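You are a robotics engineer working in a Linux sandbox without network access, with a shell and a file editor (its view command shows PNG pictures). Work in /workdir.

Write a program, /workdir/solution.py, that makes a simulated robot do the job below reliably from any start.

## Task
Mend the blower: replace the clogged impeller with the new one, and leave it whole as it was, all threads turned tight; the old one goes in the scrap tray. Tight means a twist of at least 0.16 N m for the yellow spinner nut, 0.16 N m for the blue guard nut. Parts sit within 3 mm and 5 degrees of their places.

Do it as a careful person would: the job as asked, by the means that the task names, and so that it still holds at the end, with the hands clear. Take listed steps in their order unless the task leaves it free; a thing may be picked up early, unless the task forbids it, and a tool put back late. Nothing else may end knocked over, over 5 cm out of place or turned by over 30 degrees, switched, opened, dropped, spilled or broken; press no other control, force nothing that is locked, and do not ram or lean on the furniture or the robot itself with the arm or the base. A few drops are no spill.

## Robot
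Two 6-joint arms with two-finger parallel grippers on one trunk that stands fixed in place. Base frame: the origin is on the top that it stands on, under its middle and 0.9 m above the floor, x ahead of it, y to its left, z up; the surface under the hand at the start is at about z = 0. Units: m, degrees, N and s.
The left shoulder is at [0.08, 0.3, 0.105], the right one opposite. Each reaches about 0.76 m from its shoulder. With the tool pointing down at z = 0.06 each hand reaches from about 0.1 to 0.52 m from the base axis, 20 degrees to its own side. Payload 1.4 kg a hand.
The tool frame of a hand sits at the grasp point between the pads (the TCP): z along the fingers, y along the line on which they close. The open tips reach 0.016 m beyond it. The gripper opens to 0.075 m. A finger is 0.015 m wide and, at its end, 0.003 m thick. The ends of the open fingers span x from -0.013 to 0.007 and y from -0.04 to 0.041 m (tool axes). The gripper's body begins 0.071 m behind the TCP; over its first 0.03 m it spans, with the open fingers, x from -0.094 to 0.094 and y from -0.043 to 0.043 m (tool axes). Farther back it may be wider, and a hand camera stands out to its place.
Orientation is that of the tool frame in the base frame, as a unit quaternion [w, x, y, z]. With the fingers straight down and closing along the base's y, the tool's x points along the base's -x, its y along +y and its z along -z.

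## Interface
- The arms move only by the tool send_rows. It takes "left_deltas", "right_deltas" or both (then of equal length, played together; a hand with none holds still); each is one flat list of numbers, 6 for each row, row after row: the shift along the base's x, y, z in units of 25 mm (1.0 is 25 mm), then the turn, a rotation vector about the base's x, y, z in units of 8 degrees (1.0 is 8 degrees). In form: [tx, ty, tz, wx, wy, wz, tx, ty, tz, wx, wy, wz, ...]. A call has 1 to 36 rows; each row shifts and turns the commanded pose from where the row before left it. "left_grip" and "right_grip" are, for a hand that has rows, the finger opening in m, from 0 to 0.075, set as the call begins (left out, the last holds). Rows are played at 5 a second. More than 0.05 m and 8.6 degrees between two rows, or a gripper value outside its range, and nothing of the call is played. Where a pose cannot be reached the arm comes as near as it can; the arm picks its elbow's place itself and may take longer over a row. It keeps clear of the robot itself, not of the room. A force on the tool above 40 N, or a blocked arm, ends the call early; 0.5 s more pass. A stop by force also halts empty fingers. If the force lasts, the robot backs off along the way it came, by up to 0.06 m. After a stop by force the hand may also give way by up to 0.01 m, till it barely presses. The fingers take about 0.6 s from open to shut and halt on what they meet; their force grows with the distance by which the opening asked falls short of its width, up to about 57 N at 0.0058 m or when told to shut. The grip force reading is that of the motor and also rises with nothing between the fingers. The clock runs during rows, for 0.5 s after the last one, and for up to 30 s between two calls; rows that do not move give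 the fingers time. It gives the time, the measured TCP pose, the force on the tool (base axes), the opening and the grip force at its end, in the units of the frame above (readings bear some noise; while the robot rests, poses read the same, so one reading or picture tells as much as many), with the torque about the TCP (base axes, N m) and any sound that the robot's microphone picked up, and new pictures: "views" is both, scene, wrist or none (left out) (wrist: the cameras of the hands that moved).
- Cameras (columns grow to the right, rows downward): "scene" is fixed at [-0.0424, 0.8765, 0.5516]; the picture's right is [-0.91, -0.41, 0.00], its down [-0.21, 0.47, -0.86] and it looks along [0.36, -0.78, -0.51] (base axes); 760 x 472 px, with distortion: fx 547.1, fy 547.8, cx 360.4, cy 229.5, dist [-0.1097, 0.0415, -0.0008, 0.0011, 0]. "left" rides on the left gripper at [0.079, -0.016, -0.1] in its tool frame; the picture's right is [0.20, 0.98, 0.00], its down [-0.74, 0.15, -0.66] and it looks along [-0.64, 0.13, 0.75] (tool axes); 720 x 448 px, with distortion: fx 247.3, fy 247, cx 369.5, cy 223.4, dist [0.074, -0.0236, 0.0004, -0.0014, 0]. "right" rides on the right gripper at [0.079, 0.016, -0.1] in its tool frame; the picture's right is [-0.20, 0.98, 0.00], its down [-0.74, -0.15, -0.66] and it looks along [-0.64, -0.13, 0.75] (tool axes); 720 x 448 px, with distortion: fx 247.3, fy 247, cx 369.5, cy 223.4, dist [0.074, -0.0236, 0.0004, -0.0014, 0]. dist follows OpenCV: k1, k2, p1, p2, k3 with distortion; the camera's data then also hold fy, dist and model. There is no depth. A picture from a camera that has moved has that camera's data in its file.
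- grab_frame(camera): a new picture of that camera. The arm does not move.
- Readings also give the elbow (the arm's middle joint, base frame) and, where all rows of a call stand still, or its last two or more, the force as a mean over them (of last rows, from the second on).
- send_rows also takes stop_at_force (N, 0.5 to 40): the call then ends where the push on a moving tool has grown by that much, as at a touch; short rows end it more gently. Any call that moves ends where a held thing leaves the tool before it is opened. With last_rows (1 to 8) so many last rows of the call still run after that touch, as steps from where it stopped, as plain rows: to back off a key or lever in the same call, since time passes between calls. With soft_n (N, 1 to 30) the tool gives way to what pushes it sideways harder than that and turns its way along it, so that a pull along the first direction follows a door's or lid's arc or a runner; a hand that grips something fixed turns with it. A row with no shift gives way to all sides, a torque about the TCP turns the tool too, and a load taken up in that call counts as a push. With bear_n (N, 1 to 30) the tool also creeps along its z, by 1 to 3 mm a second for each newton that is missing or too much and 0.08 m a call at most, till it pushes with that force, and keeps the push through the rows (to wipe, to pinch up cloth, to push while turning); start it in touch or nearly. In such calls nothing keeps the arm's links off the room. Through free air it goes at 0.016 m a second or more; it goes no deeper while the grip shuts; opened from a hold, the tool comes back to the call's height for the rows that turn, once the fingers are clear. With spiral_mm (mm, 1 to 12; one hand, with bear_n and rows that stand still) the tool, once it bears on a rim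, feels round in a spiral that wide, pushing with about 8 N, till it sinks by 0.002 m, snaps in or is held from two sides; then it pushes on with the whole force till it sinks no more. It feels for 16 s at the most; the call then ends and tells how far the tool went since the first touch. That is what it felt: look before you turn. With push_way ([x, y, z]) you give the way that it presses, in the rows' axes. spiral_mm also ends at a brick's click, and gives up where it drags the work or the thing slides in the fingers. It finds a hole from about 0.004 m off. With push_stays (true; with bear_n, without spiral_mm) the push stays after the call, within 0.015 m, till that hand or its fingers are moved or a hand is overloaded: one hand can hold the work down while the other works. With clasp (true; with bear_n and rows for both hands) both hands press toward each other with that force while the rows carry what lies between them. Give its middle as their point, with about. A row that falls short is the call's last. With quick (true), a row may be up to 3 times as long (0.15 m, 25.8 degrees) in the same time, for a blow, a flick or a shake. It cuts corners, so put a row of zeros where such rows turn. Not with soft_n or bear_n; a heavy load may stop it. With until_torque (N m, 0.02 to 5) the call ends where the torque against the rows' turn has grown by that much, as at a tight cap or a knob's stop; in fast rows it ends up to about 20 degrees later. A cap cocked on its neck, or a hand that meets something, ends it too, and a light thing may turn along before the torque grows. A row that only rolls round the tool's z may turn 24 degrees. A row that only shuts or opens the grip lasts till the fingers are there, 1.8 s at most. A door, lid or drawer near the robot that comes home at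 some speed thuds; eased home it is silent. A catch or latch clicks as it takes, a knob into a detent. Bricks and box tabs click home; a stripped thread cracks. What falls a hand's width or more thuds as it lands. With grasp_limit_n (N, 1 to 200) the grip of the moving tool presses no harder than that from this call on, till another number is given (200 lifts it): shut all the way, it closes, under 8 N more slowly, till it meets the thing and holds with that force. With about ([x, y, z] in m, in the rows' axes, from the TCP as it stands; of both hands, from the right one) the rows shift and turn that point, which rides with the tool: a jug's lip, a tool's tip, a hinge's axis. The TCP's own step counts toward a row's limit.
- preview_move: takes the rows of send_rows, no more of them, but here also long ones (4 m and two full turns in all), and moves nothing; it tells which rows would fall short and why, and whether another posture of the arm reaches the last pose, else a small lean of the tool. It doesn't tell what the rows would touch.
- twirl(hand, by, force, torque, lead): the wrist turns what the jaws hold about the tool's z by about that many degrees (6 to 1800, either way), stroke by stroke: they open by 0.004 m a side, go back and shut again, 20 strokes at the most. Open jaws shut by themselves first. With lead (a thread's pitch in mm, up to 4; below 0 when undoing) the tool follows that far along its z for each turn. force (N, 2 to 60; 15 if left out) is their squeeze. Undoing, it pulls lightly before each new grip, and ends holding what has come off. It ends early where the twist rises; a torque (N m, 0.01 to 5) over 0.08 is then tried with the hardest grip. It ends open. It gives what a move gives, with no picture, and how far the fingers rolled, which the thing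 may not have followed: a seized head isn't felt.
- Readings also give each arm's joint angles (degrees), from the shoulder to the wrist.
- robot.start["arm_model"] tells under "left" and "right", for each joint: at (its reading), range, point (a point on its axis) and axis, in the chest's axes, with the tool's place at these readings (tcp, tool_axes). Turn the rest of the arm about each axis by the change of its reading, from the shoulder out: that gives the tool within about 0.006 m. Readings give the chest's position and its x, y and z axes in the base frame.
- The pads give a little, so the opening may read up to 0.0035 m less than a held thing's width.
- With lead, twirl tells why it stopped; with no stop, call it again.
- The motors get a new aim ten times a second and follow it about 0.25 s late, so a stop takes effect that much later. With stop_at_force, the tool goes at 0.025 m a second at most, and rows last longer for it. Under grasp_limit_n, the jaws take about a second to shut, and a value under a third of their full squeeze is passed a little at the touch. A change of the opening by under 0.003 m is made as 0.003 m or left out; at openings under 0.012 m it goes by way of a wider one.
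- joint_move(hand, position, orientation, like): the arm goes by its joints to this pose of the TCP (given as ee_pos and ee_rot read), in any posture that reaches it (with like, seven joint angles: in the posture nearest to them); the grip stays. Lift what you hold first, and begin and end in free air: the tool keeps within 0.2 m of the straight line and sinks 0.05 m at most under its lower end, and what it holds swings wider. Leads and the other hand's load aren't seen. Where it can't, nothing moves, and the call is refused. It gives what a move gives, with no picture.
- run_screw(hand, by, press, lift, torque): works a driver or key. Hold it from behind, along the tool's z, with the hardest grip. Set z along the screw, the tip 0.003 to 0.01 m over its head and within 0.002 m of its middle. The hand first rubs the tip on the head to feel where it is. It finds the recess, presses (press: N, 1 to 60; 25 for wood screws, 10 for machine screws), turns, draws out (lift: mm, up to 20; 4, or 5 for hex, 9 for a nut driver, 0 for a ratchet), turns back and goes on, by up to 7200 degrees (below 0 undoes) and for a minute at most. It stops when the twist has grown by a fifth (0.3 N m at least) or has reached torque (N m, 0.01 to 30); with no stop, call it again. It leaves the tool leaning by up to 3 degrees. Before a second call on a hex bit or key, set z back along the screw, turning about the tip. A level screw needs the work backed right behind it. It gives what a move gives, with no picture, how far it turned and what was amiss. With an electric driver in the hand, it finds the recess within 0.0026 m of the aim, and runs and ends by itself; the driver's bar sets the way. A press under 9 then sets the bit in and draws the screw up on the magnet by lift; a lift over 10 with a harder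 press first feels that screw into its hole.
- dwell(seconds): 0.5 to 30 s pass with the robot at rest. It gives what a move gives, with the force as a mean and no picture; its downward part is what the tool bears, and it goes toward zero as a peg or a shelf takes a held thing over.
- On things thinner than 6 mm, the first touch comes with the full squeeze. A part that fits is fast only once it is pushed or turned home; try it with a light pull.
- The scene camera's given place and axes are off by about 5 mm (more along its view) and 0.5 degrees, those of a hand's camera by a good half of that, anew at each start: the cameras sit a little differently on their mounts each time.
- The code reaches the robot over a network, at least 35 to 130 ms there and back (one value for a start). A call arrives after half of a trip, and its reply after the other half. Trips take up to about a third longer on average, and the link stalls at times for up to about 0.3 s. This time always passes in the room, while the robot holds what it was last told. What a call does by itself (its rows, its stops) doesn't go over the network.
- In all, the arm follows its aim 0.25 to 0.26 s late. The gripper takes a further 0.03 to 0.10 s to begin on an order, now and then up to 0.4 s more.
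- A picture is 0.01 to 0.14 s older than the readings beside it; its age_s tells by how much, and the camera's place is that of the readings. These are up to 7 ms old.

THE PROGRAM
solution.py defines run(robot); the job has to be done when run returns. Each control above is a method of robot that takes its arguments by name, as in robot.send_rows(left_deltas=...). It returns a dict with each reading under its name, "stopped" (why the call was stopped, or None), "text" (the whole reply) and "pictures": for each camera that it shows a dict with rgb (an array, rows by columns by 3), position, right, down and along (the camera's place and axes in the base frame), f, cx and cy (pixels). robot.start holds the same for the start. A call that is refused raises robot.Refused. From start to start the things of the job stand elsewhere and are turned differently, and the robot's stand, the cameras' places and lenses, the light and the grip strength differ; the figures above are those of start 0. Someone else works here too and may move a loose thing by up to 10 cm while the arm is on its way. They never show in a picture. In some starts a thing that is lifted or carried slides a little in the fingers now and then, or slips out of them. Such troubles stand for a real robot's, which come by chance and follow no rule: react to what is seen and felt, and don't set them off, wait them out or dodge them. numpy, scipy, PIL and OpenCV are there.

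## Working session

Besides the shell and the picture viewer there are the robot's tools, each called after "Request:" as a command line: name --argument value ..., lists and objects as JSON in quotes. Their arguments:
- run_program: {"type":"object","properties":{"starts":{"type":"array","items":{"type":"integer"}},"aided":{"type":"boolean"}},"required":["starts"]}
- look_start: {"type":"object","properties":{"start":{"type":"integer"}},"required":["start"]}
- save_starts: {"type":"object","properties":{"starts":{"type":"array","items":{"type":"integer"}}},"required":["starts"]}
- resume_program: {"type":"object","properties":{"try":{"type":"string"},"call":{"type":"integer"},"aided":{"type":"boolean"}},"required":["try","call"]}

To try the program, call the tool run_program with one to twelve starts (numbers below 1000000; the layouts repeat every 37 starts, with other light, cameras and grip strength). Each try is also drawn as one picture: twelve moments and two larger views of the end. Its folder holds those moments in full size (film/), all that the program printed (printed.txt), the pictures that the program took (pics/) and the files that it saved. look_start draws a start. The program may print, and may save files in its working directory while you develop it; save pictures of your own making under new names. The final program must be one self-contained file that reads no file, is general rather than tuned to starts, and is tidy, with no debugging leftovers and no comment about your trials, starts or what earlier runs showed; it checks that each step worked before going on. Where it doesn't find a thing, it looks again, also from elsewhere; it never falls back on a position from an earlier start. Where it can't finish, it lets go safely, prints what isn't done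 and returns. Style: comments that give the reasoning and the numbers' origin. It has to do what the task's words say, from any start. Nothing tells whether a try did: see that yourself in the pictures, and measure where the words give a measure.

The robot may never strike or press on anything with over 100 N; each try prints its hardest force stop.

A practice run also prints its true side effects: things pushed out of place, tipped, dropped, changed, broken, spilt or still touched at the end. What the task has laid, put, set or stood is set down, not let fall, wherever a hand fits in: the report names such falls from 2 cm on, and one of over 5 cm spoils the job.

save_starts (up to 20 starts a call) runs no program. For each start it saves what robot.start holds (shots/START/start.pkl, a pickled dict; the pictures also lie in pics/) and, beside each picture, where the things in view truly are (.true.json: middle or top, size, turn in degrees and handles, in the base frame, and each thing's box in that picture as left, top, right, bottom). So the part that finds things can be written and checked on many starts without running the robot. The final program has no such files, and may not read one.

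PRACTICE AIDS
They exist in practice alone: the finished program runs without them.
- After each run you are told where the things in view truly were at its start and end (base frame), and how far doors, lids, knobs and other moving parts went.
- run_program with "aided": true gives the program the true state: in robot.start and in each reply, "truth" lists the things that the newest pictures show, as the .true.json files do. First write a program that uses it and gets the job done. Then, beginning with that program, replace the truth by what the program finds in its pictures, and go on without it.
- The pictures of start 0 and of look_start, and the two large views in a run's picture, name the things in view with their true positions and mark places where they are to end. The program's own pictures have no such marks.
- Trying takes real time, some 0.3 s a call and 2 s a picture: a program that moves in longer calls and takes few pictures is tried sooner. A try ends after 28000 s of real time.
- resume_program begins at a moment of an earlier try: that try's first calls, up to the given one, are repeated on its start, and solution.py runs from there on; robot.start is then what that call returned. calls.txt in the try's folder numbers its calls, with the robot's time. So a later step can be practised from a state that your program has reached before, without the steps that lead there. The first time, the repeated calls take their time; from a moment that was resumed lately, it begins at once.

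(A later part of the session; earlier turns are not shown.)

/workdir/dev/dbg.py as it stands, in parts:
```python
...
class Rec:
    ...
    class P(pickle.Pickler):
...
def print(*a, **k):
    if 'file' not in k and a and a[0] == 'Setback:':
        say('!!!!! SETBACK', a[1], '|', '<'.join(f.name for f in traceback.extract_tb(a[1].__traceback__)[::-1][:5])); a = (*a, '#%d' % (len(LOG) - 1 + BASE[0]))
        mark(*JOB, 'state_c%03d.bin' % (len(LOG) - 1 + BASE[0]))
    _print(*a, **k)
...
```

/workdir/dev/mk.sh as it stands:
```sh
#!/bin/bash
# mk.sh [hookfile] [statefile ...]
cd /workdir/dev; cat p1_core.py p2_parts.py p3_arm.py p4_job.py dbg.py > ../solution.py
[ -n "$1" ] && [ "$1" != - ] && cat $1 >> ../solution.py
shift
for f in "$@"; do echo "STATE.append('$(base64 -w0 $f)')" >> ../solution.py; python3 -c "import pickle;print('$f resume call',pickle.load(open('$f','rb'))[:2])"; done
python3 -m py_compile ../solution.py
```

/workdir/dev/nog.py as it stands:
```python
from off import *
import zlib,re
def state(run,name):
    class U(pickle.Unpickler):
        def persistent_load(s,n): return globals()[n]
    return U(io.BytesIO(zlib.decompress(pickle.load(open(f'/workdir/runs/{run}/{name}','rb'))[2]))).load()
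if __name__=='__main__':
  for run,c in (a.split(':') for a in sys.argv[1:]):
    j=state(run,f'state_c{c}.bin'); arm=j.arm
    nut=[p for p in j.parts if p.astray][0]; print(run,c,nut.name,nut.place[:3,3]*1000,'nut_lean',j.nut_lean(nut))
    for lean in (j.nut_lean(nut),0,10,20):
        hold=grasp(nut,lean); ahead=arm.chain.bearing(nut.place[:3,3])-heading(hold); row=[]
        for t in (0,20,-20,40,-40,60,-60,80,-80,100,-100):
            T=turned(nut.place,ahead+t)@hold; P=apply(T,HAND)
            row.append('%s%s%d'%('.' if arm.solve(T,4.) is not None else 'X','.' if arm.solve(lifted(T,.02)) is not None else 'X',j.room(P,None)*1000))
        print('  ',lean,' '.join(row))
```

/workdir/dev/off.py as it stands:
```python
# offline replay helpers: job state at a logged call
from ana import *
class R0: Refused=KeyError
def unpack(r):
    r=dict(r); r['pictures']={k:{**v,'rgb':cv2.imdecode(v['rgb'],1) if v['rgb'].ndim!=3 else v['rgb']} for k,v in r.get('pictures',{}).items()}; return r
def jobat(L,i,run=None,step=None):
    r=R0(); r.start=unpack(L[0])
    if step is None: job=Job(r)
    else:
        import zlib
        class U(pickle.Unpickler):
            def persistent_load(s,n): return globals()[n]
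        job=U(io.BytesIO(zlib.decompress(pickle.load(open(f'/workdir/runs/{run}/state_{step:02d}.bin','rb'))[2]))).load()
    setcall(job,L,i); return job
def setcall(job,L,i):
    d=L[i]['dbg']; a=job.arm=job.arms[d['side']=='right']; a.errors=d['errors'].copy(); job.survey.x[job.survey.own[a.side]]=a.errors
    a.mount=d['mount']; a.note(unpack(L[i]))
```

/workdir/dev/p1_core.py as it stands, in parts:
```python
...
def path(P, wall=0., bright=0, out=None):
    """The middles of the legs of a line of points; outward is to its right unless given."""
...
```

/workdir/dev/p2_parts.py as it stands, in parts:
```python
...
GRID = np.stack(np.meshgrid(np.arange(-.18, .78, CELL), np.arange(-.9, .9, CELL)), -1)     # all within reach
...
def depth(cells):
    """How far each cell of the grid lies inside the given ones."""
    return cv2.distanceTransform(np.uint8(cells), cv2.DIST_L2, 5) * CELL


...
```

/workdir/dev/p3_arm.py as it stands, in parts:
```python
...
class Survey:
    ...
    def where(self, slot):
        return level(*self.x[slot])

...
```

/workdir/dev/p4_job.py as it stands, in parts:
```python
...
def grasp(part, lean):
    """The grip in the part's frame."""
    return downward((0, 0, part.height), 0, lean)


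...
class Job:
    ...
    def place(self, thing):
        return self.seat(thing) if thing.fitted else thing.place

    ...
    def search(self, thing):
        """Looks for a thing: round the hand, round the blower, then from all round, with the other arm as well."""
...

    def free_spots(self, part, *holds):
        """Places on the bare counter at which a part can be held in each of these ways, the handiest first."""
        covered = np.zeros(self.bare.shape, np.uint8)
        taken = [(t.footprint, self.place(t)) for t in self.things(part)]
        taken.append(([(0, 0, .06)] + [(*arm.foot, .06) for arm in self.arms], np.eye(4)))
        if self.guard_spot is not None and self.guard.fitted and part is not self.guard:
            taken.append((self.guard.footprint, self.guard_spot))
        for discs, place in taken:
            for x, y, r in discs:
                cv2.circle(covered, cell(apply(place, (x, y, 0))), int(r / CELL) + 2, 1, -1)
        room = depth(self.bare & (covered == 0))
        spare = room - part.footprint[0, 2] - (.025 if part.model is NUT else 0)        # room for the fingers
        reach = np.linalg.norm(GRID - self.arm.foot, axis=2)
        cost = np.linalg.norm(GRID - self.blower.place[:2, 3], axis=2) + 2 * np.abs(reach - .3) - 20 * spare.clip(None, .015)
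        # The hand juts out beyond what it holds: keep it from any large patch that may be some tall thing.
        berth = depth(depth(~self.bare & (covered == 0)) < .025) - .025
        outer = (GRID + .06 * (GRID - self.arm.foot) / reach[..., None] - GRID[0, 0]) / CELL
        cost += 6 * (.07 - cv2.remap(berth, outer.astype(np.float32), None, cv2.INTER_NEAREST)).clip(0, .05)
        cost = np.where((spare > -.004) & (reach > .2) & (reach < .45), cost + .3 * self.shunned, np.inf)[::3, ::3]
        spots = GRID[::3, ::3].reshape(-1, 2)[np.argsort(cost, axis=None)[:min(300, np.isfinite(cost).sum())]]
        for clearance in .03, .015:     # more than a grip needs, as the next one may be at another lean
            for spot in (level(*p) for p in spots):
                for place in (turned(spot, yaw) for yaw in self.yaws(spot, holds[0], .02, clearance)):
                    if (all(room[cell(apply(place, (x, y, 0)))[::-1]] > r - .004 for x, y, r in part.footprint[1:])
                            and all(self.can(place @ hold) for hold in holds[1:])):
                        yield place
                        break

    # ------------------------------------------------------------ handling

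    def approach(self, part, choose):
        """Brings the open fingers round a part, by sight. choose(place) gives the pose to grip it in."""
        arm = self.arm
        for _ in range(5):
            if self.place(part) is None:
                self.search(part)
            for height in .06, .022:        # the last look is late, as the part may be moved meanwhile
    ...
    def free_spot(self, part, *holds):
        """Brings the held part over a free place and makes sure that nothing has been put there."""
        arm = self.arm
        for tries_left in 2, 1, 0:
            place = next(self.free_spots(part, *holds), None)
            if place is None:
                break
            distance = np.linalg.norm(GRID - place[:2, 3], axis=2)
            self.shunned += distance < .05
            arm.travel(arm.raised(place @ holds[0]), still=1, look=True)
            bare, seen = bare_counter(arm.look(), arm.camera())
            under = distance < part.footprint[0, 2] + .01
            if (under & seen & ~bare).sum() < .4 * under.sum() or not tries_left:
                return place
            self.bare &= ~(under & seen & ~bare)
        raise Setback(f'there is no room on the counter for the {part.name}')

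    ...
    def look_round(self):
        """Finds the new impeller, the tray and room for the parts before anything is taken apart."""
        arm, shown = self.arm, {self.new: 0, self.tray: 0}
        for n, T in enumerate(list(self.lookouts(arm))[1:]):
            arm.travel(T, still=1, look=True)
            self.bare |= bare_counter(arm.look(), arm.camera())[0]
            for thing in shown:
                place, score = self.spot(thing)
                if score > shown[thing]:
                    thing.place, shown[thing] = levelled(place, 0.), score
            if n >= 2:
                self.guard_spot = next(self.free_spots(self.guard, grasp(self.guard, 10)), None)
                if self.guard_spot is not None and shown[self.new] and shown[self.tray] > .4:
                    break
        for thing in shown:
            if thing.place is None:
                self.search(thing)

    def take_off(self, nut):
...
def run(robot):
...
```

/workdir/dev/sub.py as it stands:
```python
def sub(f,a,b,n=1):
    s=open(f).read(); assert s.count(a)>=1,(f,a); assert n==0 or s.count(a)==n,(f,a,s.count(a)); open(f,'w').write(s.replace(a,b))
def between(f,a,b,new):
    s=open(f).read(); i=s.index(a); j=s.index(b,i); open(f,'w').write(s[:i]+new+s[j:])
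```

View /workdir/dev/m.jpg

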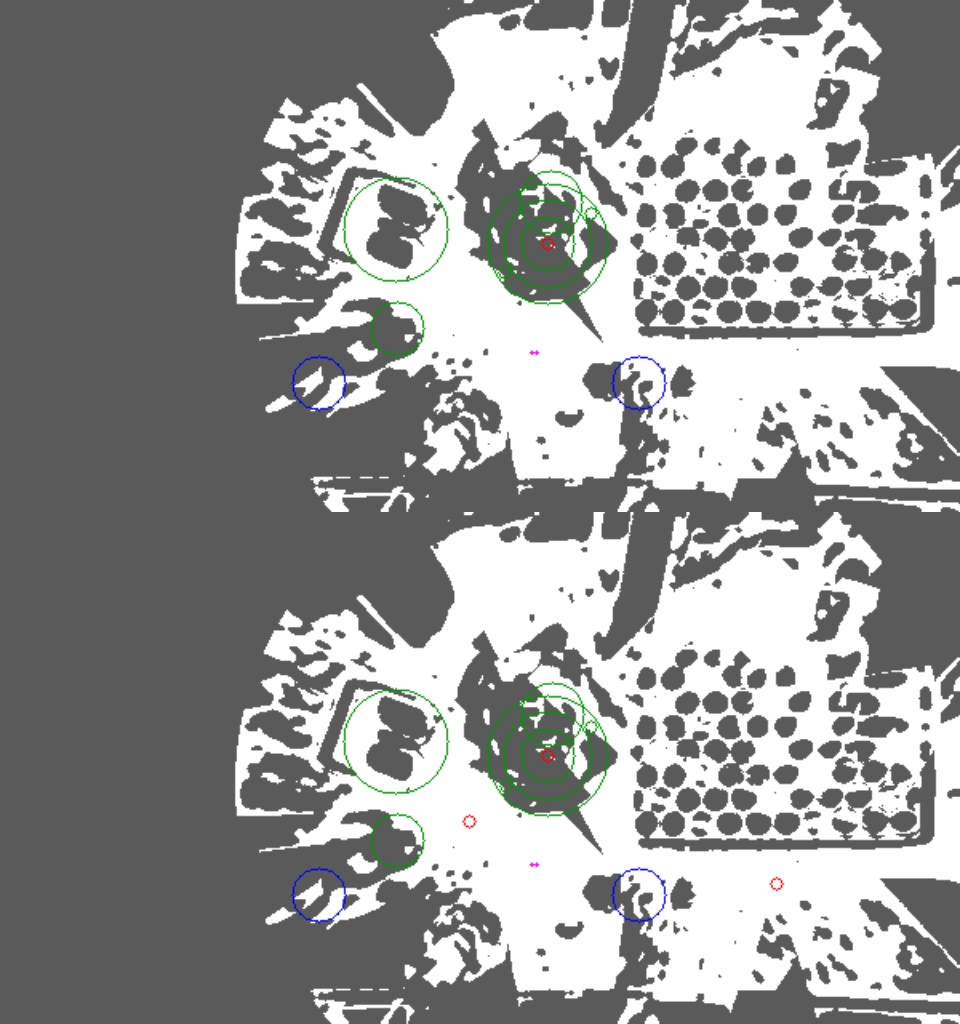

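View /workdir/runs/038_start465/pics/000_scene.png

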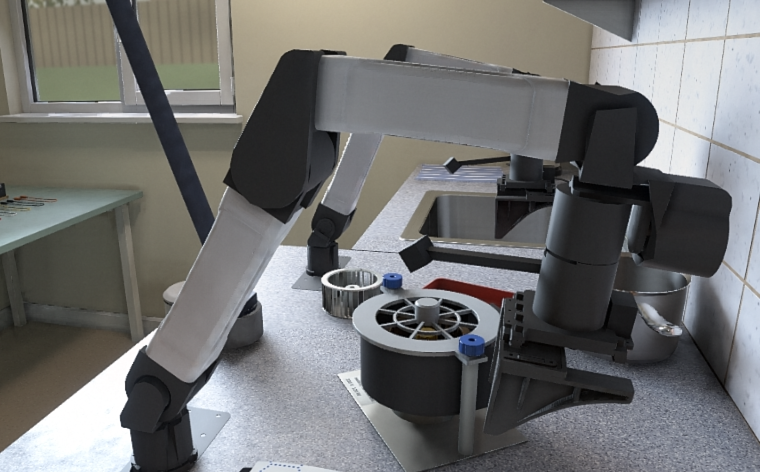

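```bash
cd /workdir/dev; cp p4_job.py bak6/p4_job_038.py; python3 - <<'E'
from sub import sub
f='p4_job.py'
sub(f,'''    def free_spots(self, part, *holds):
''','''    def free_spots(self, part, *holds, slack=0.):
''')
sub(f,'''        room = depth(self.bare & (covered == 0))
''','''        room = np.minimum(depth(covered == 0), depth(self.bare) + slack)
''')
sub(f,'''                        yield place
                        break

''','''                        yield place
                        break

    def best_spot(self, part, *holds):
        """The handiest free place. Failing that, the part's edge may reach over what is not known to be bare.

        Most of that is specks in the map or flat things such as plates and sheets. Known things are kept clear.
        """
        return next((place for slack in (0., .01, .02, .03) for place in self.free_spots(part, *holds, slack=slack)), None)

''')
sub(f,'''            place = next(self.free_spots(part, *holds), None)
            if place is None:
''','''            place = self.best_spot(part, *holds)
            if place is None:
''')
sub(f,'''            if n >= 2:
                self.guard_spot = next(self.free_spots(self.guard, grasp(self.guard, 10)), None)
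                if self.guard_spot is not None and shown[self.new] and shown[self.tray] > .4:
                    break
        for thing in shown:
            if thing.place is None:
                self.search(thing)
''','''            if n >= 2 and shown[self.new] and shown[self.tray] > .4 and next(self.free_spots(self.guard, hold), None) is not None:
                break
        for thing in shown:
            if thing.place is None:
                self.search(thing)
        self.guard_spot = self.best_spot(self.guard, hold)
''')
sub(f,'''        arm, shown = self.arm, {self.new: 0, self.tray: 0}
''','''        arm, shown, hold = self.arm, {self.new: 0, self.tray: 0}, grasp(self.guard, 10)
''')
E
diff bak6/p4_job_038.py p4_job.py; ./mk.sh -; head -20 ana.py; sed -n 268,274p p2_parts.py; ls -d ../runs/03[0-7]_start* | wc -l; nproc
```

```text
360c360
<     def free_spots(self, part, *holds):
---
>     def free_spots(self, part, *holds, slack=0.):
370c370
<         room = depth(self.bare & (covered == 0))
---
>         room = np.minimum(depth(covered == 0), depth(self.bare) + slack)
387a388,394
>     def best_spot(self, part, *holds):
>         """The handiest free place. Failing that, the part's edge may reach over what is not known to be bare.
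> 
>         Most of that is specks in the map or flat things such as plates and sheets. Known things are kept clear.
>         """
>         return next((place for slack in (0., .01, .02, .03) for place in self.free_spots(part, *holds, slack=slack)), None)
> 
508c515
<             place = next(self.free_spots(part, *holds), None)
---
>             place = self.best_spot(part, *holds)
931c938
<         arm, shown = self.arm, {self.new: 0, self.tray: 0}
---
>         arm, shown, hold = self.arm, {self.new: 0, self.tray: 0}, grasp(self.guard, 10)
939,942c946,947
<             if n >= 2:
<                 self.guard_spot = next(self.free_spots(self.guard, grasp(self.guard, 10)), None)
<                 if self.guard_spot is not None and shown[self.new] and shown[self.tray] > .4:
<                     break
---
>             if n >= 2 and shown[self.new] and shown[self.tray] > .4 and next(self.free_spots(self.guard, hold), None) is not None:
>                 break
945a951
>         self.guard_spot = self.best_spot(self.guard, hold)
import sys,pickle,glob,numpy as np,cv2,importlib.util,io,os
np.set_printoptions(linewidth=200,suppress=True,precision=2)
src=''.join(open(f).read() for f in sorted(glob.glob('/workdir/dev/p[0-9]_*.py')))
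exec(src,globals())
def load(run):
    L=pickle.load(open(glob.glob(f'/workdir/runs/{run}/log.pkl')[0],'rb'))
    return L
def pic(r,side=None):
    side=side or r['dbg']['side']; d=dict(r['pictures'][side])
    if d['rgb'].ndim!=3: d['rgb']=cv2.imdecode(d['rgb'],1)
    return Picture(d)
def cam(r):
    d=r['dbg']; return d['pose']@inv(GRIP)@nudge(d['mount'],d['errors'][9:])
def blower(L,i):
    for r in L[i::-1]:
        if 'fits' in r: return level(*r['fits'][-1][2][30:33])
def overlay(p,M,T,sc=2,im=None,col=(0,255,0),only=True):
    if im is None: im=cv2.resize(p.rgb[...,::-1],None,fx=sc,fy=sc,interpolation=cv2.INTER_CUBIC)
    if M.shape[1]>3: u,n,ok=outline(p,M,T)
    else: u=p.project(M,T); ok=np.ones(len(u),bool)


def depth(cells):
    """How far each cell of the grid lies inside the given ones."""
    return cv2.distanceTransform(np.uint8(cells), cv2.DIST_L2, 5) * CELL


75
2
```

```bash
cd /workdir/dev; cat > slk.py <<'E'
from nog import *
import time,itertools
from multiprocessing import Pool
def f(run):
    try: j=state(run,'state_02.bin')
    except Exception as e: return f'{run} skip'
    if not hasattr(j,'shunned'): j.shunned=3. * (GRID[..., 0] < np.where(np.abs(GRID[..., 1]) < .3, .07, -.02))
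    h=grasp(j.guard,10); out=[run[-8:],len(list(itertools.islice(j.free_spots(j.guard,h),12)))]
    b=j.bare.copy()
    for er in (0,.01,.02):
        j.bare=depth(b)>er; t=time.time(); P=j.best_spot(j.guard,h)
        out.append(None if P is None else np.round(P[:2,3],2).tolist()); out.append('%.0fs'%(time.time()-t))
    return out
runs=[os.path.basename(r) for r in sorted(glob.glob('/workdir/runs/03[4679]_start*'))]
for o in Pool(2).imap(f,runs): print(o,flush=True)
E
timeout 200 python3 slk.py
```

```text
['start101', 12, [0.28, 0.32], '0s', [0.29, 0.32], '0s', [0.29, 0.32], '0s']
['start105', 12, [0.27, 0.6], '0s', [0.27, 0.61], '0s', [0.28, 0.61], '0s']
['start106', 12, [0.18, 0.59], '0s', [0.18, 0.59], '0s', [0.17, 0.54], '0s']
['start108', 12, [0.41, -0.04], '0s', [0.41, -0.03], '0s', [0.41, -0.03], '0s']
['start109', 12, [0.14, 0.59], '0s', [0.15, 0.59], '0s', [0.32, 0.64], '0s']
['start115', 12, [0.04, -0.51], '0s', [0.03, -0.5], '0s', [0.03, -0.5], '0s']
['start126', 12, [0.04, -0.56], '0s', [0.03, -0.53], '0s', [0.03, -0.52], '0s']
['_start94', 4, [0.19, 0.0], '0s', [0.19, 0.0], '0s', [0.19, 0.0], '0s']
['_start95', 12, [0.15, -0.01], '0s', [0.15, 0.0], '0s', [0.02, -0.59], '0s']
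['_start96', 12, [0.03, -0.56], '0s', [0.02, -0.53], '0s', [0.02, -0.52], '0s']
['_start97', 12, [0.18, 0.0], '0s', [0.21, 0.0], '0s', [0.22, 0.0], '0s']
['_start98', 12, [0.03, -0.59], '0s', [0.02, -0.56], '0s', [0.01, -0.53], '0s']
['start297', 12, [0.18, 0.58], '0s', [0.18, 0.58], '0s', [0.16, 0.58], '0s']
['start299', 12, [0.21, 0.55], '0s', [0.21, 0.55], '0s', [0.21, 0.54], '0s']
['start300', 12, [0.05, -0.5], '0s', [0.05, -0.5], '0s', [0.01, -0.68], '0s']
['start302', 12, [0.05, -0.5], '0s', [0.05, -0.5], '0s', [0.0, -0.7], '0s']
['start306', 12, [0.13, -0.11], '0s', [0.15, -0.04], '0s', [0.14, -0.08], '0s']
['start311', 12, [0.04, -0.59], '0s', [0.03, -0.59], '0s', [0.02, -0.58], '0s']
['start316', 12, [0.18, 0.0], '0s', [0.03, -0.53], '0s', [0.02, -0.5], '0s']
['start320', 12, [0.03, -0.59], '0s', [0.02, -0.55], '0s', [0.01, -0.52], '0s']
['start323', 12, [0.29, 0.32], '0s', [0.15, 0.59], '0s', [0.14, 0.59], '0s']
['start328', 12, [0.22, 0.56], '0s', [0.22, 0.56], '0s', [0.22, 0.56], '0s']
['start330', 12, [0.04, -0.54], '0s', [0.03, -0.51], '0s', [0.03, -0.51], '0s']
['start332', 12, [0.04, -0.53], '0s', [0.02, -0.5], '0s', [0.03, -0.5], '0s']
['start370', 12, [0.18, 0.58], '0s', [0.18, 0.58], '0s', [0.15, 0.58], '0s']
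['start372', 12, [0.04, -0.58], '0s', [0.03, -0.56], '0s', [0.03, -0.53], '0s']
['start375', 12, [0.08, -0.59], '0s', [0.07, -0.59], '0s', [0.06, -0.59], '0s']
['start377', 12, [0.18, 0.58], '0s', [0.17, 0.58], '0s', [0.16, 0.58], '0s']
['start378', 12, [0.08, -0.66], '0s', [0.01, -0.68], '0s', [0.02, -0.68], '0s']
['start379', 12, [0.17, 0.59], '0s', [0.23, 0.59], '0s', [0.26, 0.59], '0s']
['start382', 12, [0.18, 0.58], '0s', [0.18, 0.58], '0s', [0.07, 0.56], '0s']
['start383', 12, [0.2, 0.57], '0s', [0.21, 0.59], '0s', [0.26, 0.6], '0s']
['start384', 12, [0.23, 0.59], '0s', [0.15, 0.59], '0s', [0.32, 0.66], '0s']
['start395', 12, [0.26, 0.6], '0s', [0.28, 0.61], '0s', [0.3, 0.62], '0s']
['start396', 12, [0.04, -0.57], '0s', [0.03, -0.53], '0s', [0.03, -0.52], '0s']
['start400', 12, [0.09, -0.5], '0s', [0.09, -0.5], '0s', [0.09, -0.5], '0s']
['start465', 4, [0.12, -0.11], '0s', [0.12, -0.11], '0s', [0.12, -0.11], '0s']
```

```bash
cd /workdir/dev; timeout 200 python3 fake.py 21 6 2>&1 | tail -6; cat p1_core.py p2_parts.py p3_arm.py p4_job.py > ../solution.py; python3 -m py_compile ../solution.py; python3 -m pyflakes ../solution.py 2>&1 | head; awk 'length>135' ../solution.py | wc -l; grep -n "open(\|pickle\|truth" ../solution.py; cp ../solution.py bak6/final_040.py; md5sum ../solution.py
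```

```text
21 ended at step 12 846.5999999999974
   cpu 10 sim 847 calls 428 pics 152 spots []
6 ended at step 12 835.999999999999
   cpu 10 sim 836 calls 427 pics 152 spots []
python3.13: No module named pyflakes
0
75b872acc4f4a964b6164db6f78d75c0  ../solution.py
```

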